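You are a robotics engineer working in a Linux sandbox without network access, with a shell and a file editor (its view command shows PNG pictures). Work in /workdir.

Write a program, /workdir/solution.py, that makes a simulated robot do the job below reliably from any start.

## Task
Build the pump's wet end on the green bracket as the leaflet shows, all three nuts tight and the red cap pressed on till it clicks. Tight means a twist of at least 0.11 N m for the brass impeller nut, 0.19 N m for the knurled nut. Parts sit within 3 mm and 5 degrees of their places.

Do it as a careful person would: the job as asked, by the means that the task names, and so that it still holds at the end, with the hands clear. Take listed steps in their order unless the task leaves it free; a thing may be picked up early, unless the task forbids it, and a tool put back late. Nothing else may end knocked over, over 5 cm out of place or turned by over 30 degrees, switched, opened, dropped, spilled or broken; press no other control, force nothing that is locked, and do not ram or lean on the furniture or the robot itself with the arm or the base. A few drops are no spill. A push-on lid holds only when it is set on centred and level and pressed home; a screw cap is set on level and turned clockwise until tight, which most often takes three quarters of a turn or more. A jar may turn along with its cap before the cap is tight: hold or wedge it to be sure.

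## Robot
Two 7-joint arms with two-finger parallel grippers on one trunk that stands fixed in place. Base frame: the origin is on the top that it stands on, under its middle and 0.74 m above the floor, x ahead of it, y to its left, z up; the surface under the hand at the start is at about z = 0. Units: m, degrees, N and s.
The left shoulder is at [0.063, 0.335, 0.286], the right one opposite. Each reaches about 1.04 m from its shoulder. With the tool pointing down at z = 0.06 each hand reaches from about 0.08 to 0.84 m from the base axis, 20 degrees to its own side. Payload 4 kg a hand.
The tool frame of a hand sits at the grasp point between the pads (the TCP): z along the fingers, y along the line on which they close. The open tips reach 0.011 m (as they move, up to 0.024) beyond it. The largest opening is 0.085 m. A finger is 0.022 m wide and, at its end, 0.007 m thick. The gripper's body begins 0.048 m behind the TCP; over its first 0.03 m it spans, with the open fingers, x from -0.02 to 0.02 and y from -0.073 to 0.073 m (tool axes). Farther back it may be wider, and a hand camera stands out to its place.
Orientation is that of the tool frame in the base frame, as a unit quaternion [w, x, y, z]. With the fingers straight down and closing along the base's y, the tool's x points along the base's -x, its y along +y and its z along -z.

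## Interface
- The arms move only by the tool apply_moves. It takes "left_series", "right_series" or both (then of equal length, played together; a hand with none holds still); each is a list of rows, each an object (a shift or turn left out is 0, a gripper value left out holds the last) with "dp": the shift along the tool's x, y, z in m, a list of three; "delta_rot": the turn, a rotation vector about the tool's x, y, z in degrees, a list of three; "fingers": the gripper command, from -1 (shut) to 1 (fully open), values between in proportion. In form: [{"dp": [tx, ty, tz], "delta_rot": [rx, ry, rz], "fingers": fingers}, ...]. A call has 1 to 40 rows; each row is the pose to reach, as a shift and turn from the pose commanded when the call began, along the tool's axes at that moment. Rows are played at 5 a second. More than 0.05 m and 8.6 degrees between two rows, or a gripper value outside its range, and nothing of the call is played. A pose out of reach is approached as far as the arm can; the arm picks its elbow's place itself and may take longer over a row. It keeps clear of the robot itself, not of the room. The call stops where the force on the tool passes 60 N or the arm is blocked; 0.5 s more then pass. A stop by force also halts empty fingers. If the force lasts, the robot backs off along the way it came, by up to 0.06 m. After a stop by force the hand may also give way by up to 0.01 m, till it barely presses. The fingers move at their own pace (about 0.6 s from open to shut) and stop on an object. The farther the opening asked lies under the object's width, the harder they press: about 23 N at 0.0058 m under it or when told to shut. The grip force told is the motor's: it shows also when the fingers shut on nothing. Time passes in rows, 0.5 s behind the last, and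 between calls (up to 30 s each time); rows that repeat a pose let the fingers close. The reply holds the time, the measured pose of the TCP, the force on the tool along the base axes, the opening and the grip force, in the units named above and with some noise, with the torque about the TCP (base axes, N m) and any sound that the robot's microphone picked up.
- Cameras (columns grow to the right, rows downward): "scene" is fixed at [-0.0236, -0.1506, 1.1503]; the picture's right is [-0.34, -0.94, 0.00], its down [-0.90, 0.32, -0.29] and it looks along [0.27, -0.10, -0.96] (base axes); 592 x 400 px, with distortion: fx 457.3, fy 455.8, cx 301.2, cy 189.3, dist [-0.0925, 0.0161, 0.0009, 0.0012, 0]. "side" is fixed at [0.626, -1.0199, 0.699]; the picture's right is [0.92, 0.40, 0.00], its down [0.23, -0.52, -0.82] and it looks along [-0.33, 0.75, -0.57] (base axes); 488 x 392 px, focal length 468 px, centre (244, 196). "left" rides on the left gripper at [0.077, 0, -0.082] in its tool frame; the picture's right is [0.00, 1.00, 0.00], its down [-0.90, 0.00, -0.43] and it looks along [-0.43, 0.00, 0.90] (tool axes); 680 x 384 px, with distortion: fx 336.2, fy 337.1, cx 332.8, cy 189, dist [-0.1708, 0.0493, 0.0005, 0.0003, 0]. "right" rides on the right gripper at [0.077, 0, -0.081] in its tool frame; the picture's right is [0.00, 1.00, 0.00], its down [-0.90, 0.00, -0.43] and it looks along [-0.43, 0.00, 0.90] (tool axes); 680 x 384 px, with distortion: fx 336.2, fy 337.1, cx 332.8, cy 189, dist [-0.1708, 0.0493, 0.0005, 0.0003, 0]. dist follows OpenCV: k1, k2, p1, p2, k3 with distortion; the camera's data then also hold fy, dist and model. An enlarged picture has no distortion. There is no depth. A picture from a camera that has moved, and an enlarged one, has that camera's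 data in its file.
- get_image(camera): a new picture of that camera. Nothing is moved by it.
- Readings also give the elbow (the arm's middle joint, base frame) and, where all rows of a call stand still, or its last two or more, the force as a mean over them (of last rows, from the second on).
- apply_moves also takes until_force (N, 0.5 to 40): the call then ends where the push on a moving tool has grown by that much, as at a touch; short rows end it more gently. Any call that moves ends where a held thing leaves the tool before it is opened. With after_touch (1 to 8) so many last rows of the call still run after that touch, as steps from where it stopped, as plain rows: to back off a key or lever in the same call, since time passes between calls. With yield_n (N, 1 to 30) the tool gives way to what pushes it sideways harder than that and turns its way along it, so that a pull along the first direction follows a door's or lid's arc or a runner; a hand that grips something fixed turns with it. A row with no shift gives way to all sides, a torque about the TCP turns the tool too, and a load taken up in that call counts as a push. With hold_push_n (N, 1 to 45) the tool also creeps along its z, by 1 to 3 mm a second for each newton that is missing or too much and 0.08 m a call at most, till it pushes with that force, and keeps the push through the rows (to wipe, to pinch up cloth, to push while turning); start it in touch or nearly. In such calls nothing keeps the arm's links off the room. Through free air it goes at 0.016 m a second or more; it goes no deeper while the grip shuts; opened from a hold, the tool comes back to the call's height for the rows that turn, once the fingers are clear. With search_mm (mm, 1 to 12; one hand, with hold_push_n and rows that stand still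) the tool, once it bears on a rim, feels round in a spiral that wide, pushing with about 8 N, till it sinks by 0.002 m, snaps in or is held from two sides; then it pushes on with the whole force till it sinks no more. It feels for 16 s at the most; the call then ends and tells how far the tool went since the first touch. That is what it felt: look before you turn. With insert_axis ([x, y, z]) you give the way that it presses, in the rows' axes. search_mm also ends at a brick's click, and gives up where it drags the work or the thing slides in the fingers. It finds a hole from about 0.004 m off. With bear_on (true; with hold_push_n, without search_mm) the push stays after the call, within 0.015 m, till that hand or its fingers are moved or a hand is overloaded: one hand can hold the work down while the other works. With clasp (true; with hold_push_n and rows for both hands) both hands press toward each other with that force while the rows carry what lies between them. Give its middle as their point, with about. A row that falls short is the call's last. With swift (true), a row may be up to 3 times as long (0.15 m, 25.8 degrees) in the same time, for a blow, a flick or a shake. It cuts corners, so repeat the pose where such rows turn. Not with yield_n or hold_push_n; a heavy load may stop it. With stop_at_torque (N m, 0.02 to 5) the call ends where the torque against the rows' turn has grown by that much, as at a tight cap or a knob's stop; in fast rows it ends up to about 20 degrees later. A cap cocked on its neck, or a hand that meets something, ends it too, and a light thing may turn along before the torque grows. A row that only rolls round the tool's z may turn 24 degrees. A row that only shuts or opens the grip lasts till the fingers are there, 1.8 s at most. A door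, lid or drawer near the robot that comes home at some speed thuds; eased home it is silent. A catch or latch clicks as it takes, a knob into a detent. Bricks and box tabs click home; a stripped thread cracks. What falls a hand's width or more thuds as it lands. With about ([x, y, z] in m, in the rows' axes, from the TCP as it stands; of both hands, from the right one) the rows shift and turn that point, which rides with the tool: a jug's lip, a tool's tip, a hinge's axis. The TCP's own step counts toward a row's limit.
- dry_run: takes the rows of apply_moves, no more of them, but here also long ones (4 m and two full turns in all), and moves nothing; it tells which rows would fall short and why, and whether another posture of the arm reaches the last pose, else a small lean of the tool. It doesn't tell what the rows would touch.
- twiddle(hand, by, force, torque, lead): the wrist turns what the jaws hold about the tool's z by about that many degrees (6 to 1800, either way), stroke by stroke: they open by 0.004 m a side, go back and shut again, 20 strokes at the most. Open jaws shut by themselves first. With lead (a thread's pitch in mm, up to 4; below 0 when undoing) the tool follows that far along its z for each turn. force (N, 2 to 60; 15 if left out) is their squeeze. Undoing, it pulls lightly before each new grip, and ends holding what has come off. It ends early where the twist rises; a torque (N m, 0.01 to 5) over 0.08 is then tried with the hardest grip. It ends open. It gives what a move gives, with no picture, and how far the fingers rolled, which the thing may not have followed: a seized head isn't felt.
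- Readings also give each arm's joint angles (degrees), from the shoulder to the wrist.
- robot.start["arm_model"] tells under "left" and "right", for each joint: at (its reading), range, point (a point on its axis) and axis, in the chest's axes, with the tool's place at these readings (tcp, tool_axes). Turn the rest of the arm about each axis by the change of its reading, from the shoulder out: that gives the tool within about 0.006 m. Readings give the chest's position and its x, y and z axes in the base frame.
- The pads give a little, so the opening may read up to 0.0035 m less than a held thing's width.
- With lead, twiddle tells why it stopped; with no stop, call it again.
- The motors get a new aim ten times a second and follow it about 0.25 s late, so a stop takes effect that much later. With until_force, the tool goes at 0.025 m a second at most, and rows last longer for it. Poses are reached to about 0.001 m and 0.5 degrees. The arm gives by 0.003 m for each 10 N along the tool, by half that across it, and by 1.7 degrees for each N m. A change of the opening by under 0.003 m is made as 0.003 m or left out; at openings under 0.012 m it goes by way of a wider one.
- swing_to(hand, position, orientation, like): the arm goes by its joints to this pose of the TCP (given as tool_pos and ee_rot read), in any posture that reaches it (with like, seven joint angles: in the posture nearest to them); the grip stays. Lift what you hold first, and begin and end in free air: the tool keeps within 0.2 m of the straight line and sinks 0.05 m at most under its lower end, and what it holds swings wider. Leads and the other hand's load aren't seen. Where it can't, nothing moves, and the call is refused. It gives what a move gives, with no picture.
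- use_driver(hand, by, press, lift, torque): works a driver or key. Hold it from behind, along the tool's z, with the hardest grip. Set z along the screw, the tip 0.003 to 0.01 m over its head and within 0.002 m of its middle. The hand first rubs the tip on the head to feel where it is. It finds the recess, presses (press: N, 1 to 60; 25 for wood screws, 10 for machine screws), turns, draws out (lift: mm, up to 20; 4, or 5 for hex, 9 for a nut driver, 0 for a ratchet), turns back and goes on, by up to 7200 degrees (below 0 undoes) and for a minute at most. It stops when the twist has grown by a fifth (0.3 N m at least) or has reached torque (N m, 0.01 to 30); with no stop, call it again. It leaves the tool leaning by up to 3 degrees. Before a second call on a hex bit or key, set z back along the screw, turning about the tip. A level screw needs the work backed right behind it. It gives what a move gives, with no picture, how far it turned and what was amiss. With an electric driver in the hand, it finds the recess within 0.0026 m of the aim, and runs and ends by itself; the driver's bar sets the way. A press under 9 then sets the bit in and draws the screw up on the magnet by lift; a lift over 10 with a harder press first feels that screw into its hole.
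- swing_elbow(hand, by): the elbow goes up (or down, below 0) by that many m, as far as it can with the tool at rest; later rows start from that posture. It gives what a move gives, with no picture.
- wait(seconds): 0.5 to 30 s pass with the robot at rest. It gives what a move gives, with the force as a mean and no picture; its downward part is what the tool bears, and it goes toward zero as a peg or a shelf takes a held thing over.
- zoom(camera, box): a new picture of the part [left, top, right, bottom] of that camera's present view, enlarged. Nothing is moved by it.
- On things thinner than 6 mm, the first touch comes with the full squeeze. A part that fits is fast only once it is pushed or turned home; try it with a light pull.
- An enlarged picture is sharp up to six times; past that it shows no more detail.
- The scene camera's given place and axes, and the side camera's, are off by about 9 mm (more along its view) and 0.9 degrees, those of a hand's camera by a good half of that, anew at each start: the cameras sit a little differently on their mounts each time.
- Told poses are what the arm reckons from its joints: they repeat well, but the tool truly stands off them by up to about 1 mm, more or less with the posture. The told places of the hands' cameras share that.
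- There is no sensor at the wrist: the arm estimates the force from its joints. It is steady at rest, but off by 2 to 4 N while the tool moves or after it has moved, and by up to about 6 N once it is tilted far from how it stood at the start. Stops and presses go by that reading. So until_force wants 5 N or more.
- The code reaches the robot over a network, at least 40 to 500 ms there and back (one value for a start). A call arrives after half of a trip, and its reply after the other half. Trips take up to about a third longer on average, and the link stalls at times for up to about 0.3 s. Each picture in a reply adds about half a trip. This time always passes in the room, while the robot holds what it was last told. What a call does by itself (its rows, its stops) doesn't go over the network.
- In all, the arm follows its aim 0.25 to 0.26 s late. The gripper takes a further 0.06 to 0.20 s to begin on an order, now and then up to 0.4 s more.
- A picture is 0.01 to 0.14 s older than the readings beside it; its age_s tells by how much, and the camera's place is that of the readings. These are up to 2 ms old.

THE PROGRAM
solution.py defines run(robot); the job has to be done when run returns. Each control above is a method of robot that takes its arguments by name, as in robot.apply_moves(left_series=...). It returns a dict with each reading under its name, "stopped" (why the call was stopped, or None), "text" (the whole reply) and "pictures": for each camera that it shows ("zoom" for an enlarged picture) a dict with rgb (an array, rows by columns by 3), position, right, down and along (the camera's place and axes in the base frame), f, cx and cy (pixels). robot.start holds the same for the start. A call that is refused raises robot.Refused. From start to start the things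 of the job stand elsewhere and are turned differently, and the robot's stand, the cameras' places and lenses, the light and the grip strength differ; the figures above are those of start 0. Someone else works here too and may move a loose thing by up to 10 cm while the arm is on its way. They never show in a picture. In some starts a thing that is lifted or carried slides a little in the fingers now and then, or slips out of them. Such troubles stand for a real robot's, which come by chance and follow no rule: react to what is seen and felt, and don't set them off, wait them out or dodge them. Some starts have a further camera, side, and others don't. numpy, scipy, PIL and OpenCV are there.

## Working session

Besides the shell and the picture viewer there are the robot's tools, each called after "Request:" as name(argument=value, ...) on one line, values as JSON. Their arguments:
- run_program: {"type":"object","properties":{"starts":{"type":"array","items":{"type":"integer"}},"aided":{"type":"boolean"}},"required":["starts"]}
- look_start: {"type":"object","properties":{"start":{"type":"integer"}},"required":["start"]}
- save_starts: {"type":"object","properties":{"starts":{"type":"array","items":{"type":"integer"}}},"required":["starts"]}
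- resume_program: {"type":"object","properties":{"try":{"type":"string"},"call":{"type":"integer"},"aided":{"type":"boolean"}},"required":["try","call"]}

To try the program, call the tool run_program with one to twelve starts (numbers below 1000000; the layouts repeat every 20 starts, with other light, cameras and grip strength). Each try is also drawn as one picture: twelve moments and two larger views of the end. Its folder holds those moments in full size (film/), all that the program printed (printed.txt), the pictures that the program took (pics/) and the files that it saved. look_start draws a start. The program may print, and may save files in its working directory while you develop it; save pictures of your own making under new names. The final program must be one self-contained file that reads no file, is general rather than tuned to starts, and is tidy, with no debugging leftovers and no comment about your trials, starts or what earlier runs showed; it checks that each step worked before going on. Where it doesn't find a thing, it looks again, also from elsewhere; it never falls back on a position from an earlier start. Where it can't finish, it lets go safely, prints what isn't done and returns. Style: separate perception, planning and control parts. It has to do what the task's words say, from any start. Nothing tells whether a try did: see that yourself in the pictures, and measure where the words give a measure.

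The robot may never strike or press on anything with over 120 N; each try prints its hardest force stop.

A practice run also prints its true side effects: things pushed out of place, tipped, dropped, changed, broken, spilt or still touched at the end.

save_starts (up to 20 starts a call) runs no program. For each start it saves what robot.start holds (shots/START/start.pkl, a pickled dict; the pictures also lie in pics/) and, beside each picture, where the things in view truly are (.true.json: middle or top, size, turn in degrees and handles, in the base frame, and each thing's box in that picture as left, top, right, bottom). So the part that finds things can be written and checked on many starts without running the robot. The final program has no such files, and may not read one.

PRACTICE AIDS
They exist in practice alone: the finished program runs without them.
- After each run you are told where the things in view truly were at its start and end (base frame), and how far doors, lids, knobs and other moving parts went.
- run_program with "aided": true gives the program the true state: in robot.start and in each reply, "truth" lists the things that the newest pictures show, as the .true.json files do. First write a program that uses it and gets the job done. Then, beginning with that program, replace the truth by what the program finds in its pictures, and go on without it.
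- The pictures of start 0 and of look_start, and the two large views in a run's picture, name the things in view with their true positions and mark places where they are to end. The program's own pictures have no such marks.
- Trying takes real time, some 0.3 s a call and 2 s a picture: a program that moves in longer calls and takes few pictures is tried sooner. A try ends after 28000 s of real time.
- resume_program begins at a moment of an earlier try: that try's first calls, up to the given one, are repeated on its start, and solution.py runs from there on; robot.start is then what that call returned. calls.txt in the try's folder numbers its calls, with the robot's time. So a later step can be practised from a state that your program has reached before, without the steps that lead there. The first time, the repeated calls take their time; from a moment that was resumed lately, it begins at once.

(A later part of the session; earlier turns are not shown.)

```bash
cd /workdir; cat src/c_vision.py src/d_finding.py
```

```text
# ======================================================================================
# Perception: pictures, and fitting shapes to their edges
# ======================================================================================

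class Lens:
    """Maps points in a camera's frame to pixels."""

    def __init__(self, picture):
        self.focal = np.array([picture["f"], picture.get("fy", picture["f"])], float)
        self.centre = np.array([picture["cx"], picture["cy"]], float) - 0.5
        self.bend = np.array(picture.get("dist", np.zeros(5)), float)
        self.size = np.array(picture["rgb"].shape[1::-1])

    def pixels(self, points):
        depth = np.maximum(points[..., 2], 1e-3)
        x, y = np.clip(points[..., 0] / depth, -3, 3), np.clip(points[..., 1] / depth, -3, 3)
        if self.bend.any():
            k1, k2, p1, p2, k3 = self.bend
            r2 = np.minimum(x * x + y * y, 2.5)
            gain = 1 + r2 * (k1 + r2 * (k2 + r2 * k3))
            x, y = (x * gain + 2 * p1 * x * y + p2 * (r2 + 2 * x * x), y * gain + p1 * (r2 + 2 * y * y) + 2 * p2 * x * y)
        return np.stack([x, y], -1) * self.focal + self.centre

    def holds(self, pixels, border=2):
        return ((pixels >= border) & (pixels <= self.size - 1 - border)).all(-1)


def told_camera(picture):
    return Pose(picture["position"], nearest_rotation(np.c_[picture["right"], picture["down"], picture["along"]]))


def sample(image, pixels):
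    """The image's values at any array of pixel positions."""
    flat = pixels.reshape(-1, 2).astype(np.float32)
    count, width = len(flat), 1024
    flat = np.vstack([flat, np.zeros((width - count % width, 2), np.float32)]).reshape(-1, width, 2)
    values = cv2.remap(image, flat, None, cv2.INTER_LINEAR, borderMode=cv2.BORDER_REPLICATE)
    return values.reshape(-1, *image.shape[2:])[:count].reshape(*pixels.shape[:-1], *image.shape[2:])


def edge_field(tone, floor):
    """Per pixel, the direction of its edge as a doubled angle, of length 1 where the contrast is well over floor."""
    gx, gy = (cv2.Sobel(tone, cv2.CV_32F, *order, ksize=3, scale=1 / 8) for order in ((1, 0), (0, 1)))
    xx, xy, yy = (gx * gx).sum(-1), (gx * gy).sum(-1), (gy * gy).sum(-1)
    return np.dstack([xx - yy, 2 * xy]) / (xx + yy + floor ** 2)[..., None]


class View:
    """A picture with the pose of its camera, the pose of the tool that carried it, and what hides the scene."""

    def __init__(self, picture, camera, tool=None):
        self.rgb, self.lens, self.camera, self.tool = picture["rgb"], Lens(picture), camera, tool
        self.clear = np.ones(self.rgb.shape[:2], np.uint8)
        self._tones, self._fields = {}, {}

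    def pixels(self, points):
        return self.lens.pixels(self.camera.into(points))

    def scale(self, point):
        """Pixels to the metre at that point."""
        return self.lens.focal[0] / max(self.camera.into(point)[2], 1e-3)

    def cover(self, points):
        """Marks the picture as blocked inside the outline of these points."""
        ahead = points[self.camera.into(points)[:, 2] > 0.01]
        if len(ahead) >= 3:
            outline = cv2.convexHull(np.clip(self.pixels(ahead), -20000, 20000).astype(np.int32))
            cv2.fillConvexPoly(self.clear, outline, 0)

    def shows(self, pixels):
        return self.lens.holds(pixels) & (sample(self.clear, pixels) > 0)

    def colours(self, points):
        """The colours of those of the points that are in sight."""
        pixels = self.pixels(points)
        return sample(self.rgb, pixels)[self.shows(pixels)].astype(float)

    def tone(self, blur=1.0):
        """The smoothed picture, its shadows lifted so that edges count alike in light and dark."""
        if blur not in self._tones:
            self._tones[blur] = cv2.GaussianBlur(16 * np.sqrt(self.rgb.astype(np.float32) + 4), (0, 0), blur)
        return self._tones[blur]

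    def field(self, blur=1.0):
        if blur not in self._fields:
            self._fields[blur] = edge_field(self.tone(blur), 3.5 / blur)
        return self._fields[blur]

    def edges(self, shape, pose):
        """The shape's edge points that are in sight: in its own frame, as pixels, and their normals in the picture."""
        points, tangents = shape.edges_seen_from(pose.into(self.camera.p))
        pixels = self.pixels(pose.out(points))
        along = self.pixels(pose.out(points + tangents * 0.1 * MM)) - pixels
        along /= np.linalg.norm(along, axis=1, keepdims=True) + 1e-12
        seen = self.shows(pixels)
        return points[seen], pixels[seen], (along[:, ::-1] * [-1, 1])[seen]

    def agreement(self, pixels, normals, blur=1.0):
        """From 0 to 1: how clearly an edge with each normal runs through each pixel."""
        doubled = np.stack([normals[:, 0] ** 2 - normals[:, 1] ** 2, 2 * normals[:, 0] * normals[:, 1]], -1)
        return np.clip((sample(self.field(blur), pixels) * doubled).sum(-1), 0, 1) ** 3

    def nearest_edges(self, pixels, normals, reach):
        """How far along each normal the likeliest edge lies (pixels), and a weight for it."""
        steps = np.arange(-np.ceil(reach) - 1.5, np.ceil(reach) + 1.6, 0.5)
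        track = pixels[:, None] + normals[:, None] * steps[:, None]
        sideways = (normals[:, ::-1] * [-1, 1])[:, None]
        profile = sum(sample(self.tone(), track + sideways * k) for k in (-1.5, 0, 1.5)) / 3
        slope, steps = np.linalg.norm(profile[:, 2:] - profile[:, :-2], axis=-1), steps[1:-1]
        peak = (slope[:, 1:-1] >= slope[:, :-2]) & (slope[:, 1:-1] > slope[:, 2:])
        worth = peak * slope[:, 1:-1] / (slope[:, 1:-1] + 8) * np.exp(-(steps[1:-1] / reach) ** 2)
        rows, best = np.arange(len(pixels)), worth.argmax(1) + 1
        before, top, after = (slope[rows, best + k] for k in (-1, 0, 1))
        offset = steps[best] + 0.25 * np.clip((before - after) / np.minimum(before - 2 * top + after, -1e-6), -1, 1)
        return offset, (worth.max(1) > 0) * self.agreement(pixels + normals * offset[:, None], normals)


def match_score(views, shape, pose):
    """From 0 to 1: the share of the shape's edges in sight that the pictures bear out."""
    scores = []
    for view in views:
        _, pixels, normals = view.edges(shape, pose)
        slack = max(0.6, 0.2 * MM * view.scale(pose.p))
        scores.append(np.max([view.agreement(pixels + normals * k * slack, normals) for k in (-1, 0, 1)], axis=0))
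    scores = np.concatenate(scores)
    return float(scores.sum() / max(len(scores), 0.3 * len(shape.points) * len(views)))


def best_of(views, shape, pose, shifts, turns=(0.0,), grain=0.5 * MM):
    """The pose that fits best among the given shifts (parent frame) and turns about the shape's own axis."""
    best, best_score = pose, -1.0
    for angle in turns:
        turned, scores = pose.nudged([0, 0, 0, 0, 0, angle]), np.zeros(len(shifts))
        for view in views:
            points, _, normals = view.edges(shape, turned)
            if len(points):
                blur = max(1.0, round(0.6 * grain * view.scale(pose.p)))
                pixels = view.pixels(turned.out(points) + shifts[:, None])
                scores += (view.agreement(pixels, normals, blur) * view.shows(pixels)).mean(1)
        if scores.max() > best_score:
            best, best_score = turned.shifted(shifts[scores.argmax()]), scores.max()
    return best


def shift_grid(span, step, axes=np.eye(3)[:2]):
    """Shifts of up to span along the two axes."""
    ticks = np.arange(-round(span / step), round(span / step) + 1) * step
    return np.stack(np.meshgrid(ticks, ticks), -1).reshape(-1, 2) @ axes


def refine(views, shape, pose, slack, reaches=(1.2, 0.6, 0.4)):
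    """Draws the shape onto the nearest edges, looking as far as each reach (mm) in turn.

    slack says how far each of the pose's three shifts (mm) and turns (degrees) may be off; 0 holds one fixed.
    """
    slack = np.array(slack, float)
    free, step = np.flatnonzero(slack), np.zeros(6)
    for reach in reaches:
        pairs = []
        for view in views:
            points, pixels, normals = view.edges(shape, pose.nudged(step))
            if len(points):
                scale = view.scale(pose.p) * MM
                offset, weight = view.nearest_edges(pixels, normals, max(1.5, reach * scale))
                spread = max(0.5, scale * max(0.12, reach / 4))
                pairs.append((view, points, pixels + normals * offset[:, None], normals / spread, weight))
        if not pairs:
            break

        def misses(step):
            moved = pose.nudged(step)
            return np.concatenate([((v.pixels(moved.out(p)) - goal) * n).sum(1) for v, p, goal, n, _ in pairs])

        weights, miss = np.concatenate([pair[-1] for pair in pairs]), misses(step)
        slopes = np.stack([(misses(step + 0.01 * np.eye(6)[i]) - miss) / 0.01 for i in free], 1)
        change = np.zeros(len(free))
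        for _ in range(8):
            trust = 0.25 * weights / (1 + (miss + slopes @ change) ** 2)
            normal = slopes.T @ (slopes * trust[:, None]) + np.diag(slack[free] ** -2)
            change = -np.linalg.solve(normal, slopes.T @ (trust * miss) + step[free] / slack[free] ** 2)
        step[free] += change
    return pose.nudged(step)


def zoom_box(pixels, size, most=6.0):
    """The part of a picture, shaped like the whole, that holds these pixels and is enlarged so many times at most."""
    low, high = pixels.min(0), pixels.max(0)
    half = size / 2 * np.clip(((high - low) / size).max(), 1 / most, 1)
    middle = np.clip((low + high) / 2, half, size - half)
    return [int(round(value)) for value in (*(middle - half), *(middle + half))]


def tile_boxes(size, share=0.58):
    """Four overlapping parts that make up a picture."""
    (w, h), (x, y) = np.round(size * share), size - np.round(size * share)
    return [[int(left), int(top), int(left + w), int(top + h)] for top in (0, y) for left in (0, x)]


# ======================================================================================
# Perception: finding the bracket, the parts and the furniture
# ======================================================================================

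@dataclass(eq=False)
class Thing:
    kind: Kind
    pose: Pose
    score: float = 1.0
    doubted: bool = False  # whether tries to take it have come to nothing

    @property
    def is_sure(self):
        return self.score >= 0.42 and not self.doubted

    def rests_like(self, other):
        return self.kind is other.kind and not (self.kind.lies and abs(wrap(self.pose.yaw - other.pose.yaw)) > 25)


def has_colour(colours, name):
    """Which of the RGB values pass for the named colour, whatever the light."""
    r, g, b = np.moveaxis(np.asarray(colours, float) + 2, -1, 0)
    high, low = np.maximum(np.maximum(r, g), b), np.minimum(np.minimum(r, g), b)
    return {"green": lambda: (g > 1.13 * r) & (g > 0.95 * b) & (b > r),
            "red": lambda: (r > 1.35 * g) & (r > 1.35 * b) & (g < 1.3 * b),
            "brass": lambda: (r > 1.35 * b) & (g > 1.2 * b) & (r > 0.98 * g),
            "plain": lambda: high < 1.6 * low}[name]()


def colour_share(view, kind, pose):
    colours = view.colours(pose.out(ring_points(*kind.face)))
    return float(has_colour(colours, kind.colour).mean()) if len(colours) >= 6 else 0.0


class TopView:
    """A picture laid out on a level plane, in which level circles are round and can be searched for."""
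    HEIGHT = 16 * MM

    def __init__(self, view, spread=1.15):
        self.view, self.eye = view, view.camera.p
        far = spread * self.eye[2]
        ground = np.r_[self.eye[:2], self.HEIGHT] + shift_grid(far, far / 40)
        ground = ground[view.lens.holds(view.pixels(ground))]
        self.empty = len(ground) < 4
        if self.empty:
            return
        self.step = max(0.7 * MM, 0.9 / view.scale(ground.mean(0)))
        self.origin = ground[:, :2].min(0) - far / 40
        xs, ys = (np.arange(a, b, self.step) for a, b in zip(self.origin, ground[:, :2].max(0) + far / 40))
        pixels = view.pixels(np.stack(np.meshgrid(xs, ys, [self.HEIGHT]), -1)[:, :, 0])
        shown = cv2.erode(view.shows(pixels).astype(np.uint8), np.ones((3, 3), np.uint8))
        self.field = edge_field(sample(view.tone(0.8), pixels), 3.5) * shown[..., None]

    def ring_scores(self, radius, height):
        """For each cell, how well a circle over it, at that height, is borne out."""
        grow = (self.eye[2] - self.HEIGHT) / (self.eye[2] - height)
        cells = radius * grow / self.step
        y, x = np.mgrid[-int(cells) - 2:int(cells) + 3, -int(cells) - 2:int(cells) + 3]
        band, angle = np.clip(1.2 - np.abs(np.hypot(x, y) - cells), 0, 1), 2 * np.arctan2(y, x)
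        scores = sum(cv2.filter2D(self.field[..., i], -1, band * wave / band.sum(), borderType=cv2.BORDER_CONSTANT)
                     for i, wave in enumerate((np.cos(angle), np.sin(angle))))
        shift = (self.eye[:2] - self.origin) / self.step * (1 - grow)
        return cv2.warpAffine(scores, np.c_[np.eye(2) * grow, shift], scores.shape[::-1],
                              flags=cv2.INTER_LINEAR | cv2.WARP_INVERSE_MAP)

    def peaks(self, kind, scores, least, apart):
        """Parts at the cells that score best within so many cells round them, best first."""
        rows, columns = np.nonzero((scores > least) & (scores >= cv2.dilate(scores, np.ones((int(apart) * 2 + 1,) * 2, np.uint8))))
        things = [Thing(kind, Pose([*(self.origin + self.step * np.array([c, r])), 0]), float(scores[r, c]))
                  for r, c in zip(rows, columns)]
        return sorted(things, key=lambda thing: -thing.score)

    def candidates(self, kind, least, most=5):
        """Where a part of this kind may stand, going by its circles and its colour."""
        if self.empty:
            return []
        scores = np.mean([self.ring_scores(*ring) for ring in kind.rings], axis=0)
        things = self.peaks(kind, scores, least, kind.rings[0][0] / self.step)[:40]
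        return [thing for thing in things if colour_share(self.view, kind, thing.pose) > 0.5][:most]

    def lumps(self, kind, most=8):
        """Where a part of this kind may lie in any way, going by edges of all directions that crowd together."""
        if self.empty:
            return []
        size = min(kind.radius, 0.03) / self.step
        field = self.field * np.linalg.norm(self.field, axis=-1, keepdims=True)
        crowd, drift = (cv2.GaussianBlur(image, (0, 0), 0.8 * size) for image in (np.linalg.norm(field, axis=-1), field))
        return self.peaks(kind, (crowd - 0.8 * np.linalg.norm(drift, axis=-1)) * size / 15, 0.15, size)[:most]


def fit_standing(views, kind, near, span=3 * MM):
    """The part, standing within span of a pose, as the pictures show it. If it lies on its side, it points about as the pose does."""
    grain, pose = max(0.4 * MM, span / 12, 0.7 / views[0].scale(near.p)), near
    if kind.lies:
        pose = best_of(views, kind.shape, pose, shift_grid(span, 1.5 * grain), np.arange(-45, 45, 7.5), 1.5 * grain)
        pose = best_of(views, kind.shape, pose, shift_grid(5 * MM, grain / 2), np.arange(-4, 5, 2), grain / 2)
    else:
        pose = best_of(views, kind.shape, pose, shift_grid(span, grain), grain=grain)
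        if kind.period:
            turns = np.arange(0, kind.period, min(4.0, kind.period / 6))
            pose = best_of(views, kind.shape, pose, shift_grid(3 * grain, grain), turns, grain)
    pose = refine(views, kind.shape, pose, [2, 2, 0.7, 0, 0, 4 if kind.period else 0])
    return Thing(kind, pose, match_score(views, kind.shape, pose))


LOOK_ALIKES = ((CERAMIC, SPRING, KNURLED_NUT), (CHAMBER, DIFFUSER))


def has_dark_foot(view, kind, pose):
    """Whether a seal in this pose is darker round its foot than round its top or, seen end on, darker than the bench."""
    eye = pose.into(view.camera.p)
    if length(eye[:2]) > 0.36 * abs(eye[2]):
        flank = np.array([direction(heading(eye) + by) * kind.radius + UP * z for by in range(-60, 61, 6) for z in metres(1, 2, 3)])
        foot, other, rank = flank, flank + UP * (kind.height - 4 * MM), 85
    else:
        foot, other, rank = ring_points(9.5 * MM, 0), ring_points(1.5 * kind.radius, kind.height), 50
    foot, other = (view.colours(pose.out(points)) for points in (foot, other))
    return bool(foot.size and other.size and np.percentile(foot, rank) < 0.75 * np.percentile(other, rank))


def shows_mark(view, thing):
    """Whether the view shows the part's mark; None if it has none in sight."""
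    kind = thing.kind
    if kind is not kind.part and kind.part.dark_foot:
        return has_dark_foot(view, kind.part, thing.pose @ kind.attitude)
    if kind.mark and len(view.edges(kind.mark, thing.pose)[0]) > 0.6 * len(kind.mark.points):
        return match_score([view], kind.mark, thing.pose) > (0.12 if kind.lies else 0.25)
    return None


def is_in_plain_sight(view, thing):
    """Whether most of the edges that face the camera are in the picture and not hidden by other things."""
    facing, _ = thing.kind.shape.edges_seen_from(thing.pose.into(view.camera.p))
    return len(view.edges(thing.kind.shape, thing.pose)[0]) > 0.65 * len(facing)


def is_borne_out(view, thing, least_if_faint=0.28):
    """Whether the view shows the part's edges, and its mark if that is in sight."""
    return (thing.is_sure or thing.kind.faint and thing.score > least_if_faint) and shows_mark(view, thing) is not False


def recognise(view, guesses, span, possible):
    """Which of the possible kinds stands where the guesses say, be it one that they name or one that looks like it; or None."""
    places = {guess.kind.part: guess.pose for guess in guesses[::-1]}
    for guess, family in product(guesses, LOOK_ALIKES):
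        if guess.kind.part in family:
            places = {**dict.fromkeys(family, guess.pose), **places}
    fits = [fit_standing([view], kind, places[kind.part].nudged([0, 0, 0, 0, 0, by]), span)
            for kind in possible if kind.part in places for by in (range(0, 360, 90) if kind.lies else (0,))]

    def merit(fit):
        lies_as_before = fit.kind.lies and fit.rests_like(guesses[0])
        return fit.score + fit.kind.mark_worth * bool(shows_mark(view, fit)) + 0.07 * lies_as_before
    return max((fit for fit in fits if is_in_plain_sight(view, fit) and is_borne_out(view, fit)), key=merit, default=None)


def fit_bracket(view, near):
    """The bracket near a place, or None. The brass outlet tells its front from its back."""
    grain = max(1.5 * MM, 1 / view.scale(near.p))
    pose = best_of([view], BRACKET.shape, near, shift_grid(2 * grain, grain), np.arange(0, 180, 2.0), 2 * grain)
    pose = refine([view], BRACKET.shape, pose, [5, 5, 10, 1, 1, 3], (4, 2, 1))
    pose = Pose.upright(pose.p * [1, 1, 0] + (view.camera.p - pose.p) * [1, 1, 0] * pose.p[2] / -view.camera.p[2], pose.yaw)
    outlet = box_points((-0.008, -0.056, 0.03), (0.008, -0.044, 0.03), 0.004)
    choices = [pose, pose.nudged([0, 0, 0, 0, 0, 180])]
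    brass = [has_colour(view.colours(choice.out(outlet)), "brass").sum() / len(outlet) for choice in choices]
    if max(brass) < 0.25 + min(brass):
        return None
    pose = choices[int(np.argmax(brass))]
    fitted = refine([view], BRACKET.shape, pose, [5, 5, 10, 1, 1, 3], (2, 1))
    return Thing(BRACKET, pose, match_score([view], BRACKET.shape, fitted))


def find_bracket(views):
    """The bracket's pose as the best of these views shows it, or None."""
    found = [fit_bracket(view, near.pose) for view in views for near in TopView(view).candidates(BRACKET, 0.2, 3)]
    found = [thing for thing in found if thing and thing.score > 0.35]
    return max(found, key=lambda thing: thing.score).pose if found else None


def fit_bracket_closely(view, shape, near, span):
    """The bracket within span of a pose, free to seem tilted and raised, as it does to a camera that sits askew."""
    ray = near.out(UP * 0.03) - view.camera.p
    fits = []
    for depth in (0, 0.012, -0.012, 0.024, -0.024):
        pose = near.shifted(ray / length(ray) * depth)
        pose = best_of([view], shape, pose, shift_grid(span, 2 * MM), np.arange(-4, 5, 2), 2.5 * MM)
        pose = refine([view], shape, pose, [4, 4, 8, 1.5, 1.5, 2], (3, 2, 1.2, 0.6, 0.4))
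        fits.append(Thing(BRACKET, pose, match_score([view], shape, pose)))
        if fits[-1].score > 0.68:
            break
    return max(fits, key=lambda fit: fit.score)


def refit_bracket(view, shape, known):
    """The bracket's pose that puts the tip of its shaft where this view has it."""
    pose = refine([view], shape, known, [1, 1, 0.5, 0.2, 0.2, 0.3])
    if match_score([view], shape, pose) < 0.35:
        return known
    return Pose.upright(pose.out(UP * SHAFT_TOP) * [1, 1, 0], pose.yaw)


def fit_held(view, thing):
    """A part in the fingers as the view shows it, given the pose in the tool frame from which it may have slid."""
    kind, before = thing.kind, view.tool @ thing.pose
    in_place = best_of([view], kind.shape, before, shift_grid(1.6 * MM, 0.4 * MM))
    slides = shift_grid(6 * MM, 0.5 * MM, view.tool.R.T[::2]) + view.tool.R[:, 2] * 3 * MM
    pads = view.tool.out([0, 0, tip_reach(kind.grip_width) - 4 * MM])
    fits = []
    for swing in (None, 0, -5, 5, -11, 11):
        swivel = turn(view.tool.R[:, 1] * (swing or 0))
        swung = Pose(pads + swivel @ (before.p - pads), swivel @ before.R)
        pose = in_place if swing is None else best_of([view], kind.shape, swung, slides)
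        pose = refine([view], kind.shape, pose, [2, 2, 1, 2, 2, 3 if kind.period else 0])
        fits.append(Thing(kind, view.tool.inverse() @ pose, match_score([view], kind.shape, pose)))
    return max(fits, key=lambda fit: fit.score + 0.08 * (fit is fits[0]))


def fit_seated(view, kind, seat, others):
    """A part at or above its seat as the view shows it; others are the things round it."""
    shape = kind.shape.among([(other.kind.shape, seat.inverse() @ other.pose) for other in others])
    heights = np.arange(-4, max(20, (SHAFT_TOP - seat.p[2]) / MM), 0.5)[:, None] * MM * UP
    turns = np.arange(0, kind.period, kind.period / 12) if kind in NUTS else (0.0,)
    pose = best_of([view], shape, seat, heights, turns, MM)
    pose = refine([view], shape, pose, [0.4, 0.4, 2, 1, 1, 3 if kind.period else 0])
    return Thing(kind, pose, match_score([view], shape, pose))


def fit_leaflet(views, near, span, turns):
    """The leaflet near a pose, by its outline, which is brighter inside than outside; with a score from 0 to 1."""
    half, slope = np.array([LEAFLET_SIZE[0] / 2, 0, 0]), LEAFLET_RISE / length(LEAFLET_RISE)
    rim, inward = [], []
    for share in np.linspace(0.03, 0.97, 20):
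        foot, middle = LEAFLET_FOOT + half * (2 * share - 1), LEAFLET_FOOT + LEAFLET_RISE * share
        rim += [foot, foot + LEAFLET_RISE, middle - half, middle + half]
        inward += [slope, -slope, [1, 0, 0], [-1, 0, 0]]
    rim, inward = np.array(rim), np.array(inward) * 0.005
    step = max(0.003, span / 30)
    shifts, best, best_score = shift_grid(span, step, near.R.T[:2]), near, -1.0
    shifts = shifts[np.abs(shifts @ near.R[:, 1]) <= max(span / 2, 0.03)]
    greys = [view.tone().mean(-1) for view in views]
    for angle in turns:
        pose, total, count = near.nudged([0, 0, 0, 0, 0, angle]), 0.0, 0.0
        for view, grey in zip(views, greys):
            inside, outside = (view.pixels(pose.out(rim + sign * inward) + shifts[:, None]) for sign in (1, -1))
            shown = view.shows(inside) & view.shows(outside)
            total = total + (np.tanh((sample(grey, inside) - sample(grey, outside)) / 30) * shown).sum(1)
            count = count + shown.sum(1)
        scores = total / np.maximum(count, len(rim) / 2)
        if scores.max() > best_score:
            best, best_score = pose.shifted(shifts[scores.argmax()]), float(scores.max())
    return best, best_score


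def free_of_cartons(views, leaflet, sign, known):
    """How far along the wall, to one side of the leaflet, the views show no carton, going on from where that is known."""
    while known < 0.7:
        patch = leaflet.out(box_points((sign * known, -0.03, 0.01), (sign * (known + 0.04), 0.05, 0.02), 0.008))
        sights = [colours for view in views for colours in [view.colours(patch)] if len(colours) == len(patch)]
        if not sights or any(has_colour(colours, "brass").mean() > 0.08 for colours in sights):
            break
        known += 0.01
    return known


def solve_mount(sightings, bracket):
    """How a hand's camera truly sits, and where that hand finds the bracket.

    Each sighting is the camera's told pose and the bracket's pose in the camera's frame.
    """
    marks = box_points((-0.05, -0.04, 0.02), (0.05, 0.04, 0.12))

    def unpack(x):
        return Pose().nudged(x[:6]), bracket.nudged([*x[6:9], 0, 0, x[9]])

    def misses(x):
        mount, place = unpack(x)
        gaps = [((told @ mount @ seen).out(marks) - place.out(marks)).ravel() / MM for told, seen in sightings]
        return np.concatenate(gaps + [x[:3] / [10, 10, 20], x[3:6] / 1.5, [place.p[2] / (0.5 * MM)]])

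    answer = least_squares(misses, np.zeros(10))
    return *unpack(answer.x), float(np.sqrt(np.mean(answer.fun ** 2))) * MM
```

```bash
cd /workdir; cat src/e_planning.py
```

```text
# ======================================================================================
# Planning: reach, clearance, routes, grasps and lookouts
# ======================================================================================

HOVER = 0.055          # how far over its grasp a hand stops to look
LEAN_UNDER = -35       # how far a hand can lean at the bench with its camera under it
LEANS_OVER = (46, 35)  # and with its camera over it, as far as there is room
TOIL_OF_ONE_TURN = 125  # of standing up a part that lies on its side, in the units of a grasp's cost
LEAST_SLACK = -4       # how far an arm may leave its comfortable range to reach a part
HOME_HEIGHT = 0.42
PARKING_HEIGHT = 0.5
ARM_SPACING = 0.19     # the least distance between the middle lines of the two arms


class Arm:
    """An arm's joints, and its reach as reckoned with the elbow straight up."""

    def __init__(self, start, side):
        model = start["arm_model"][side]
        chest = Pose(start["chest position"], nearest_rotation(np.transpose(start["chest axes"])))
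        joints = chest.out(model["point"])
        self.joints = list(zip(joints, model["axis"] @ chest.R.T, model["at"]))
        self.tool = chest @ Pose(model["tcp"], nearest_rotation(np.transpose(model["tool_axes"])))
        self.shoulder = np.r_[joints[0, :2], joints[1, 2]]
        self.upper, self.fore = length(joints[3] - joints[1]), length(joints[5] - joints[3])
        self.wrist_to_tcp = length(self.tool.p - joints[5])
        self.sense, self.limits = np.sign(model["axis"][0][2]), np.array(model["range"])
        self.wall_gap = None                   # tells how far points are from the wall
        self.neighbour = np.full((1, 3), 9.0)  # points along the other arm
        self.parking = None

    def links(self, angles):
        """For these joint angles: the tool's pose, a point on each joint's axis, and those axes."""
        frame, points, axes = Pose(), [], []
        for (point, axis, zero), angle in zip(self.joints, angles):
            points.append(frame.out(point))
            axes.append(frame.R @ axis)
            R = turn(axis * (angle - zero))
            frame = frame @ Pose(point - R @ point, R)
        return frame @ self.tool, np.array(points), np.array(axes)

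    def elbow_path(self, angles, poses):
        """Where the elbow wanders as the robot takes the tool through these poses, with the least turning of its joints."""
        for pose in poses:
            free = np.ones(7, bool)
            for _ in range(3):
                tool, points, axes = self.links(angles)
                jacobian = np.vstack([np.cross(axes, tool.p - points).T, axes.T]) * free
                miss = np.r_[pose.p - tool.p, np.radians(rotvec_of(pose.R @ tool.R.T))]
                wanted = angles + np.degrees(jacobian.T @ np.linalg.solve(jacobian @ jacobian.T + 1e-4 * np.eye(6), miss))
                angles = np.clip(wanted, *self.limits.T)
                free &= angles == wanted
            yield points[3]

    def posture(self, tool):
        """The seven joint angles for a pose of the tool, or None if it is too far away."""
        down = tool.R[:, 2]
        span = tool.p - down * self.wrist_to_tcp - self.shoulder
        a, b, d = self.upper, self.fore, length(span)
        if not abs(a - b) < d < a + b:
            return None
        azimuth = heading(span)
        elbow = 180 - np.degrees(np.arccos((a * a + b * b - d * d) / (2 * a * b)))
        shoulder = np.degrees(np.arccos(span[2] / d) - np.arccos((a * a + d * d - b * b) / (2 * a * d)))
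        hinge = direction(azimuth + 90)
        forearm = turn(hinge * (shoulder + elbow)) @ UP
        twist = np.degrees(np.arctan2(down @ hinge, down @ np.cross(hinge, forearm)))
        wrist_hinge = turn(forearm * twist) @ hinge
        roll = np.degrees(np.arctan2(wrist_hinge @ tool.R[:, 0], -wrist_hinge @ tool.R[:, 1]))
        bend = np.degrees(np.arccos(np.clip(forearm @ down, -1, 1)))
        return np.array([self.sense * azimuth, shoulder, 0, elbow, -self.sense * twist, bend, self.sense * roll])

    def elbow(self, angles):
        return self.shoulder + self.upper * turn(direction(self.sense * angles[0] + 90) * angles[1])[:, 2]

    def skeleton(self, elbow, tool):
        """Points along the arm and in its camera."""
        joints = np.array([self.shoulder, elbow, *tool.out([[0, 0, -self.wrist_to_tcp], [0, 0, 0], [0.07, 0, -0.14]])])
        share = np.array([0, 0.25, 0.5, 0.75])[:, None, None]
        return np.vstack([(joints[:3] + share * (joints[1:4] - joints[:3])).reshape(-1, 3), joints[3:]])

    def slack(self, tool, elbow_room=0.15):
        """By about how many degrees the arm stays inside a comfortable range, off the wall and off the other arm."""
        angles = self.posture(tool)
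        if angles is None:
            return -90.0
        low, high = self.limits[:, 0] + [5, 5, 0, 20, 85, 125, 15], self.limits[:, 1] - [5, 5, 0, 3, 85, 5, 15]
        elbow = self.elbow(angles)
        room = min(3 * (self.wall_gap(elbow) - elbow_room), cdist(self.skeleton(elbow, tool), self.neighbour).min() - ARM_SPACING)
        return float(min(np.minimum(angles - low, high - angles).min(), np.degrees(room / self.upper)))

    def polar(self, tool):
        """A pose as radius and azimuth from the shoulder, height, yaw from that azimuth (0 to 360), and lean."""
        span = tool.p - self.shoulder
        lean = np.degrees(np.arcsin(-tool.R[:, 2] @ direction(tool.yaw)))
        return np.array([length(span[:2]), heading(span), tool.p[2], (tool.yaw - heading(span)) % 360, lean])

    def from_polar(self, radius, azimuth, height, yaw, lean):
        return Pose.tool(self.shoulder * [1, 1, 0] + direction(azimuth) * radius + UP * height, azimuth + yaw, lean)


@lru_cache(maxsize=None)
def hand_points(opening_mm):
    """Points that fill the fingers, the gripper's body, the camera and the wrist, in the tool frame."""
    boxes = finger_boxes(opening_mm * MM)
    return np.vstack([box_points(*box, 6 * MM) for box in boxes[:2]] + [box_points(*box, 14 * MM) for box in boxes[2:]]
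                     + [box_points(*box, 25 * MM) for box in HAND_BOXES])


class Room:
    """What stands on the bench."""

    def __init__(self, arms):
        self.bracket, self.leaflet = None, None
        self.cartons = {sign: CARTON_CORNER[0] for sign in (1, -1)}  # how far to each side of the leaflet there are none
        self.loose = []
        self.built = []
        self.upset = set()  # the kinds of which a part may have fallen over
        self.misses = []    # the grasps that came to nothing
        self.robot = [*ROBOT_STAND, *((*arm.shoulder[:2], 0.06, 0.36) for arm in arms)]
        for arm in arms:
            arm.wall_gap = self.wall_gap

    def wall_gap(self, points):
        return LEAFLET_SIZE[1] / 2 - self.leaflet.into(points)[..., 1] if self.leaflet else np.ones(np.shape(points)[:-1])

    def known(self, kind=None):
        """The loose parts, of one kind or of any, about which there is no doubt."""
        return [thing for thing in self.loose if thing.is_sure and kind in (None, thing.kind.part)]

    def misses_at(self, thing):
        return [miss for miss in self.misses if length(miss.thing.pose.p - thing.pose.p) < 0.015]

    def unbuilt(self, kind):
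        return sum(step.kind is kind for step in STEPS) - sum(thing.kind is kind for thing in self.built)

    def possible(self):
        """The kinds that can still be on the bench, in all the ways that they may lie there."""
        return [kind for kind in PARTS + TIPPED if self.unbuilt(kind.part) and (kind in PARTS or kind.part in self.upset)]

    def pillars(self, without=None):
        """The obstacles that count as upright cylinders, as rows of x, y, radius and top."""
        rows = list(self.robot)
        for thing in [Thing(BRACKET, self.bracket)] + self.built + self.loose:
            if thing is not without:
                rows += [(*thing.pose.out([x, y, 0])[:2], r, thing.pose.p[2] + top) for x, y, r, top in thing.kind.pillars]
        return np.array(rows)

    def gaps(self, points, pillars):
        """For each point, the distance to the furniture and to these pillars."""
        x, y, radius, top = np.transpose(pillars)
        beside = np.hypot(points[:, :1] - x, points[:, 1:2] - y) - radius
        to_pillars = np.maximum(beside, points[:, 2:] - top).min(1, initial=0.15)
        to_plate = box_gaps(self.bracket.into(points), *PLATE)
        x, y, z = self.leaflet.into(points).T
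        _, back, height = LEAFLET_RISE
        over_face = (z * back - (y - LEAFLET_FOOT[1]) * height) / length(LEAFLET_RISE)
        to_leaflet = np.max([np.abs(x) - LEAFLET_SIZE[0] / 2, LEAFLET_FOOT[1] - y, over_face, z - height], axis=0) - 5 * MM
        along_wall = np.minimum(self.cartons[1] - x, self.cartons[-1] + x)
        to_cartons = np.max([along_wall, CARTON_CORNER[1] - y, z - CARTON_CORNER[2]], axis=0)
        return np.min([to_pillars, box_gaps(points, *STAND_PLATE), to_plate, to_leaflet, to_cartons, self.wall_gap(points)], axis=0)

    def clearance(self, points, without=None):
        """The least distance from these points to anything on the bench."""
        pillars = self.pillars(without)
        near = np.linalg.norm(pillars[:, :2] - points.mean(0)[:2], axis=1) - pillars[:, 2] < 0.35
        return float(self.gaps(points, pillars[near]).min())

    def free_cells(self, margin=0.0):
        """Places all over the bench, up to a margin from its edges, where a part can stand."""
        cells = self.leaflet.out(box_points((margin - 0.64, margin - 0.7, 0), (0.64 - margin, 0.06, 0), 0.04)[::2])
        return cells[self.gaps(cells + UP * 0.005, self.robot) > 0.005]

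    def in_sight(self, eye, cells):
        """Which cells neither the furniture nor the robot's own stand hides from an eye."""
        rays = cells[:, None] + (eye - cells)[:, None] * np.linspace(0.04, 0.7, 10)[:, None]
        return (self.gaps(rays.reshape(-1, 3), self.robot).reshape(len(cells), -1) > 0).all(1)


def between(start, goal, share):
    return Pose(start.p + (goal.p - start.p) * share, start.R @ turn(rotvec_of(start.R.T @ goal.R) * share))


def straight(start, goal, step=0.04, angle=7.0):
    """Poses along the straight way from start to goal, no farther apart than a step and an angle."""
    count = int(max(length(goal.p - start.p) / step, length(rotvec_of(start.R.T @ goal.R)) / angle)) + 1
    return [between(start, goal, i / count) for i in range(1, count + 1)]


def sweep(arm, corners):
    """Poses through corners given in the arm's polar terms."""
    poses = []
    for a, b in zip(corners, corners[1:]):
        dr, azimuth, dz, yaw, lean = b - a
        way = length([dr, np.radians(azimuth) * max(a[0], b[0]), dz])
        count = int(max(way / 0.04, np.hypot(azimuth + yaw, lean) / 7, abs(azimuth) / 7, abs(yaw) / 9)) + 1
        poses += [arm.from_polar(*(a + (b - a) * i / count)) for i in range(1, count + 1) if not np.allclose(a, b)]
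    return poses or [arm.from_polar(*corners[-1])]


def low_ways(first, last):
    """Ways, in polar terms, that keep to the height of their start as long as they can and rise only near their end."""
    for share, turned, extra in product((0.8, 0.65, 0.5, 0.35, 0.2, 0), (last, first), (0, 0.025)):
        foot = np.r_[(first + (last - first) * share)[:2], first[2], turned[3:]]
        yield [first, foot, *(np.r_[end[:2], last[2] + extra, end[3:]] for end in (foot, last)), last]


def high_ways(first, last):
    """Ways, in polar terms, that go up, across and down again, the lowest first."""
    ways = []
    for height in (0.12, 0.17, 0.22, 0.28, 0.36, 0.46):
        for inner, outer in ((0.3, 0.62), (0.42, 0.5), (0.27, 0.3), (0.55, 0.6)):
            over = [np.r_[np.clip(end[0], inner, outer), end[1], max(height, end[2]), end[3:]] for end in (first, last)]
            middle = (over[0] + over[1]) / 2
            ways += [over, [over[0], np.r_[middle[:3], over[0][3:]], np.r_[middle[:3], over[1][3:]], over[1]]]
    raised = [end + [0, 0, 0.06, 0, 0] for end in (first, last)]
    return [[first, *raised[:min(count, 1)], *way, *raised[1:count], last] for count in (0, 1, 2) for way in ways]


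def winding_ways(first, last, is_clear):
    """A way, in polar terms, found by growing two random trees toward each other; or none."""
    random, stride, trees = np.random.default_rng(0), np.array([0.03, 4, 0.03, 9, 7]), ([[first]], [[last]])
    low = np.minimum(first, last).clip(None, [0.3, 180, 0.15, 180, 0]) - [0.15, 15, 0.03, 70, 25]
    high = np.maximum(first, last).clip([0.5, -180, 0.42, 180, 0]) + [0.12, 15, 0.08, 70, 25]

    def grow(tree, target):
        branch = min(tree, key=lambda branch: length((branch[-1] - target) / stride))
        steps = np.linspace(branch[-1], target, int(length((target - branch[-1]) / stride)) + 2)[1:]
        for corner in takewhile(is_clear, steps):
            branch = branch + [corner]
            tree.append(branch)
        return branch

    for i in range(400):
        branch = grow(trees[i % 2], random.uniform(low, high))
        other = grow(trees[1 - i % 2], branch[-1])
        if np.allclose(branch[-1], other[-1]):
            yield (branch + other[::-1])[::-1 if i % 2 else 1]
            return


def plan_route(arm, room, start, goal, body, loaded):
    """A way from start to goal on which the body (points in the tool frame) keeps clear, or None. Loads are carried low."""
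    ends = [(end.p, room.clearance(end.out(body)) - 2 * MM) for end in (start, goal)]
    least_slack = min(0, arm.slack(start), arm.slack(goal)) - 1

    def is_clear(pose):
        least_gap = min(0.025, *(gap + 0.12 * max(0, length(pose.p - end) - 0.03) for end, gap in ends))
        return arm.slack(pose) >= least_slack and room.clearance(pose.out(body)) >= least_gap

    first, last = arm.polar(start), arm.polar(goal)
    low = low_ways(first, last) if loaded and first[2] + 0.03 < last[2] < 0.25 else []
    winding = winding_ways(first, last, lambda corner: is_clear(arm.from_polar(*corner)))
    routes = (sweep(arm, corners)[:-1] + [goal] for corners in chain(low, [[first, last]], high_ways(first, last), winding))
    return next((poses for poses in routes if all(map(is_clear, poses[::4])) and all(map(is_clear, poses))), None)


def eye_pose(mount, point, yaw, lean, distance):
    """The tool's pose from which its camera sees a point at that distance, a little over the picture's middle."""
    camera = Pose.tool([0, 0, 0], yaw, lean) @ mount
    return Pose.tool(point - camera.out([0, -0.1 * distance, distance]), yaw, lean)


def plan_eyes(arm, room, mount, point, yaw, lean, distance):
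    """Clear poses in reach that see the point about as asked (yaw counts from the arm's azimuth), best first."""
    azimuth = heading(point - arm.shoulder)
    changes = sorted(product((0, -20, 20, -45, 45, -90, 90), (0, -10, 10, -20, 20, -35, 35), (0, -0.04, 0.05)),
                     key=lambda change: abs(change[0]) / 2 + abs(change[1]) + abs(change[2]) * 300)
    for by_yaw, by_lean, by_distance in changes:
        pose = eye_pose(mount, point, azimuth + yaw + by_yaw, lean + by_lean, distance + by_distance)
        if arm.slack(pose) > 3 and room.clearance(pose.out(hand_points(85))) > 0.03:
            yield pose


def plan_home(arm, room, yaw=180.0):
    """A pose high over the free bench, where the arm has room to change its posture."""
    toward = heading(room.bracket.p - arm.shoulder)
    poses = [arm.from_polar(radius, toward + by, HOME_HEIGHT, np.clip(yaw, 30, 330), 0)
             for by, radius in product((0, -10, 10, -20, 20, -35, 35), (0.38, 0.42, 0.32))]
    return max(poses, key=lambda pose: min(room.clearance(pose.out(hand_points(85))), 0.1) + min(arm.slack(pose), 0))


def plan_parking(arm, room, other_arm):
    """The place to wait, far from the work and the other arm, to which the arm can swing straight from its home.

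    The arm is folded, unless its shoulder is so near the wall that it has to stretch out along it.
    """
    home, elbow_room = plan_home(arm, room), min(0.15, room.wall_gap(arm.shoulder) + 0.015)
    for radius, height in ((0.3, PARKING_HEIGHT), (0.5, HOME_HEIGHT)):
        ways = [sweep(arm, [arm.polar(home), np.array([radius, azimuth, height, 180, 0])]) for azimuth in range(-120, 121, 5)]
        ways.sort(key=lambda way: -sum(length((way[-1].p - point)[:2]) for point in (room.bracket.p, other_arm.shoulder)))
        for way in ways:
            if all(arm.slack(pose, elbow_room) > 0 and room.clearance(pose.out(hand_points(85))) > 0.06 for pose in way):
                return way[-1]
    return home


def plan_lookout(hands, room, cells, worth, height):
    """The hand and the pose from which the most worth of the bench's cells is in sight; the first hand is preferred."""
    choices = []
    for hand, radius, azimuth, yaw, lean in product(hands, (0.32, 0.42, 0.52, 0.6), range(-105, 106, 15), (145, 180, 215), (0, 18)):
        pose = hand.arm.from_polar(radius, azimuth, height, yaw, lean)
        if hand.arm.slack(pose) > 3:
            camera = pose @ hand.mount
            pixels = hand.lens.pixels(camera.into(cells))
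            seen = hand.lens.holds(pixels, 25) & (pixels[:, 1] < 0.66 * hand.lens.size[1])
            seen &= np.linalg.norm(cells[:, :2] - camera.p[:2], axis=1) < 0.85 * camera.p[2]
            choices.append((worth * seen * (1 if hand is hands[0] else 0.6), hand, pose))
    best, best_worth = (None, None), 0.0
    for gain, hand, pose in sorted(choices, key=lambda choice: -choice[0].sum()):
        if gain.sum() > best_worth and room.clearance(pose.out(hand_points(85))) > 0.05:
            total = gain[gain > 0][room.in_sight((pose @ hand.mount).p, cells[gain > 0])].sum()
            if total > best_worth:
                best, best_worth = (hand, pose), total
    return best


@dataclass(frozen=True, eq=False)
class Grasp:
    thing: Thing
    side: str
    yaw: float
    lean: float
    cost: float = 0.0
    suits: bool = True  # whether the part can be fitted as it is held
    skew: float = 0.0   # how far the fingers are turned from its flats

    @property
    def opening(self):
        return self.thing.kind.grip_width + 12 * MM

    @property
    def pose(self):
        """The pads' lowest corner ends at the part's grip level, and the part's middle lies between them."""
        kind, tool = self.thing.kind, Pose.tool([0, 0, 0], self.yaw, self.lean)
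        low_side = -1 if self.lean > 0 else 1
        if not self.lean:
            inward = FINGER_WIDTH / 2
        else:
            inward = 20 * MM if abs(self.lean) == kind.lean else 9 * MM * np.tan(np.radians(45 - abs(self.lean)))
        corner = self.thing.pose.p - direction(self.yaw) * low_side * inward + UP * kind.grip_level
        return tool.shifted(corner - tool.out([low_side * FINGER_WIDTH / 2, 0, tip_reach(kind.grip_width)]))

    @property
    def hover(self):
        return self.pose.shifted(UP * HOVER)

    @property
    def part_in_hand(self):
        """The pose of the part in the tool frame."""
        return self.pose.inverse() @ self.thing.pose @ self.thing.kind.attitude

    def likeness(self, other):
        """What it adds to this grasp's cost that the other one has failed."""
        if other.side != self.side or length(other.thing.pose.p - self.thing.pose.p) > 0.015:
            return 0
        return 3 + 7 * (other.lean == self.lean) + 15 * (abs(wrap(other.yaw - self.yaw)) < 40)

    def adjusted(self, thing):
        """The same grasp on the part as it has now been seen."""
        squared = thing.kind.flats or thing.kind.lies
        return replace(self, thing=thing, yaw=self.yaw + squared * wrap(thing.pose.yaw + self.skew - self.yaw, 60))


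def suits_fitting(arm, room, kind, lean):
    """Whether an arm can fit a part that it holds with this lean."""
    if kind is not kind.part or abs(lean) != kind.lean:
        return False
    if not lean:
        return True
    seated = Thing(kind, room.bracket @ next(step.seat for step in STEPS if step.kind is kind))
    poses = [Grasp(seated, "", room.bracket.yaw + yaw, lean).pose for yaw in (90, 270)]
    return any(min(arm.slack(pose), arm.slack(pose.shifted(UP * 0.12))) > 6 for pose in poses)


def plan_righting(part):
    """For a part with this pose in the tool frame: the leans at which to set it down, best first, each with a price.

    It is stood upright, or nearly so, if the hand can lean that far; else it is laid on its side, or at worst on its head.
    """
    upright, choices = np.degrees(np.arctan2(part.R[0, 2], -part.R[2, 2])), []
    for (tilt, price), most in product(((0, 0), (90, 70), (-90, 70), (180, 140)), LEANS_OVER):
        wanted = wrap(upright + tilt)
        lean = float(np.clip(wanted, LEAN_UNDER, most))
        choices.append((price + 2 * abs(wanted - lean), lean))
    return sorted(set(choices))[:3]


def plan_grasps(arms, room, thing, most_toil=np.inf):
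    """The ways to take a part. They cost the toil that is left before it can be fitted, and any lack of room."""
    kind, misses = thing.kind, room.misses_at(thing)
    turns = range(0, 360, 180 if kind.lies else 20 if kind.flats else 15)
    leans = (0, 12, -12, 20, -20, 30, -30, 40) if kind is kind.part else (0, -12, -20, -28, LEAN_UNDER, 20, *LEANS_OVER)
    for (side, arm), lean in product(arms.items(), leans):
        suits = suits_fitting(arm, room, kind, lean)
        for by in turns:
            skew = kind.flats * wrap(by, 60)
            grasp = Grasp(thing, side, thing.pose.yaw + by, lean, suits=suits and not skew, skew=skew)
            toil = 0 if grasp.suits else 60 + abs(lean) / 2 + abs(skew) + 2 * plan_righting(grasp.part_in_hand)[0][0]
            slack = min(arm.slack(grasp.pose), arm.slack(grasp.hover)) if toil <= most_toil else -np.inf
            if slack < LEAST_SLACK:
                continue
            points = grasp.pose.out(hand_points(round(grasp.opening / MM)))
            gap = min(room.clearance(points + UP * HOVER * share, thing) for share in (0, 0.5, 1))
            if gap > 0:
                doubt = sum(10 + grasp.likeness(miss) for miss in misses)
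                strain = 2 * max(0, 8 - slack) + 20 * max(0, -slack) + 0.06 * abs(arm.polar(grasp.pose)[3] - 180)
                yield replace(grasp, cost=toil + doubt + strain + 500 * MM / (gap + 4 * MM))


def plan_set_downs(arms, side, room, held, body, lean):
    """Poses of the tool at this lean that set the held part down where it can well be taken again, best first."""
    arm, height = arms[side], -Pose.tool([0, 0, 0], 0, lean).out(body)[:, 2].min()
    cells = room.free_cells(0.1)
    free = room.gaps(cells + UP * 3 * MM, room.pillars()) - held.kind.radius
    costs = 1 / np.clip(free, 0.01, 0.08) + 25 * np.linalg.norm(cells - room.bracket.p, axis=1)
    for i in np.argsort(costs):
        span = (cells[i] - arm.shoulder)[:2]
        for yaw in sorted(range(45, 316, 15), key=lambda yaw: abs(yaw - 180)) if free[i] > 0.025 and 0.3 < length(span) < 0.66 else ():
            tool = Pose.tool([0, 0, 0], heading(span) + yaw, lean)
            pose = tool.shifted(cells[i] - tool.out(held.pose.p)).at_height(height)
            if min(arm.slack(pose), arm.slack(pose.shifted(UP * HOVER))) > 5 and room.clearance(pose.out(body)) > 0.018:
                thing = at_rest(held.kind, pose @ held.pose)
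                toil = 0 if thing.kind in PARTS else TOIL_OF_ONE_TURN * (1 if thing.kind.lies else 2.2)
                if any(grasp.cost < toil + 45 for grasp in plan_grasps(arms, room, thing, toil)):
                    yield pose
                elif thing.kind.lies:
                    continue
                break


def at_rest(kind, pose):
    """What becomes of a part that is let go in this pose, just over the bench."""
    rest = min([kind] + [other for other in TIPPED if other.part is kind], key=lambda other: abs(other.attitude.tilt - pose.tilt))
    return Thing(rest, Pose.upright(pose.out(UP * rest.waist) * [1, 1, 0], pose.yaw if rest is kind else heading(pose.R[:, 2])))


def tool_over(held, seat, yaw):
    """The tool's pose, at about that yaw, that holds a part upright on a seat and turned to fit it."""
    tool = Pose.tool([0, 0, 0], yaw)
    part = tool @ held.pose
    if part.tilt > 1.5 and held.kind not in NUTS:
        hinge = np.cross(part.R[:, 2], UP)
        tool = Pose(R=turn(hinge / length(hinge) * part.tilt)) @ tool
    if held.kind in (IMPELLER, COVER):
        tool = Pose(R=turn(UP * wrap(seat.yaw - (tool @ held.pose).yaw, held.kind.period))) @ tool
    return tool.shifted(seat.p - (tool @ held.pose).p)


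def plan_fitting_yaw(arm, held, seat, bracket):
    """The tool's yaw for fitting a part, clear of the studs and with the wrist near its middle.

    An upright hand closes across the line of the studs; one that leans has to lean square to that line.
    """
    middle = 260 if held.kind in NUTS else 180

    def cost(yaw):
        pose = tool_over(held, seat.at_height(0.15), yaw)
        across = 0 if held.kind in (COVER, CAP, *NUTS) else abs(wrap(pose.yaw - bracket.yaw, 180))
        slack = min(arm.slack(pose), arm.slack(tool_over(held, seat, yaw)))
        return max(across, 10) + 0.25 * abs(arm.polar(pose)[3] - middle) + 20 * max(0, 8 - slack)
    return min(bracket.yaw + (np.array([90, 270]) if held.kind.lean else np.arange(0, 360, 10)), key=cost)
```

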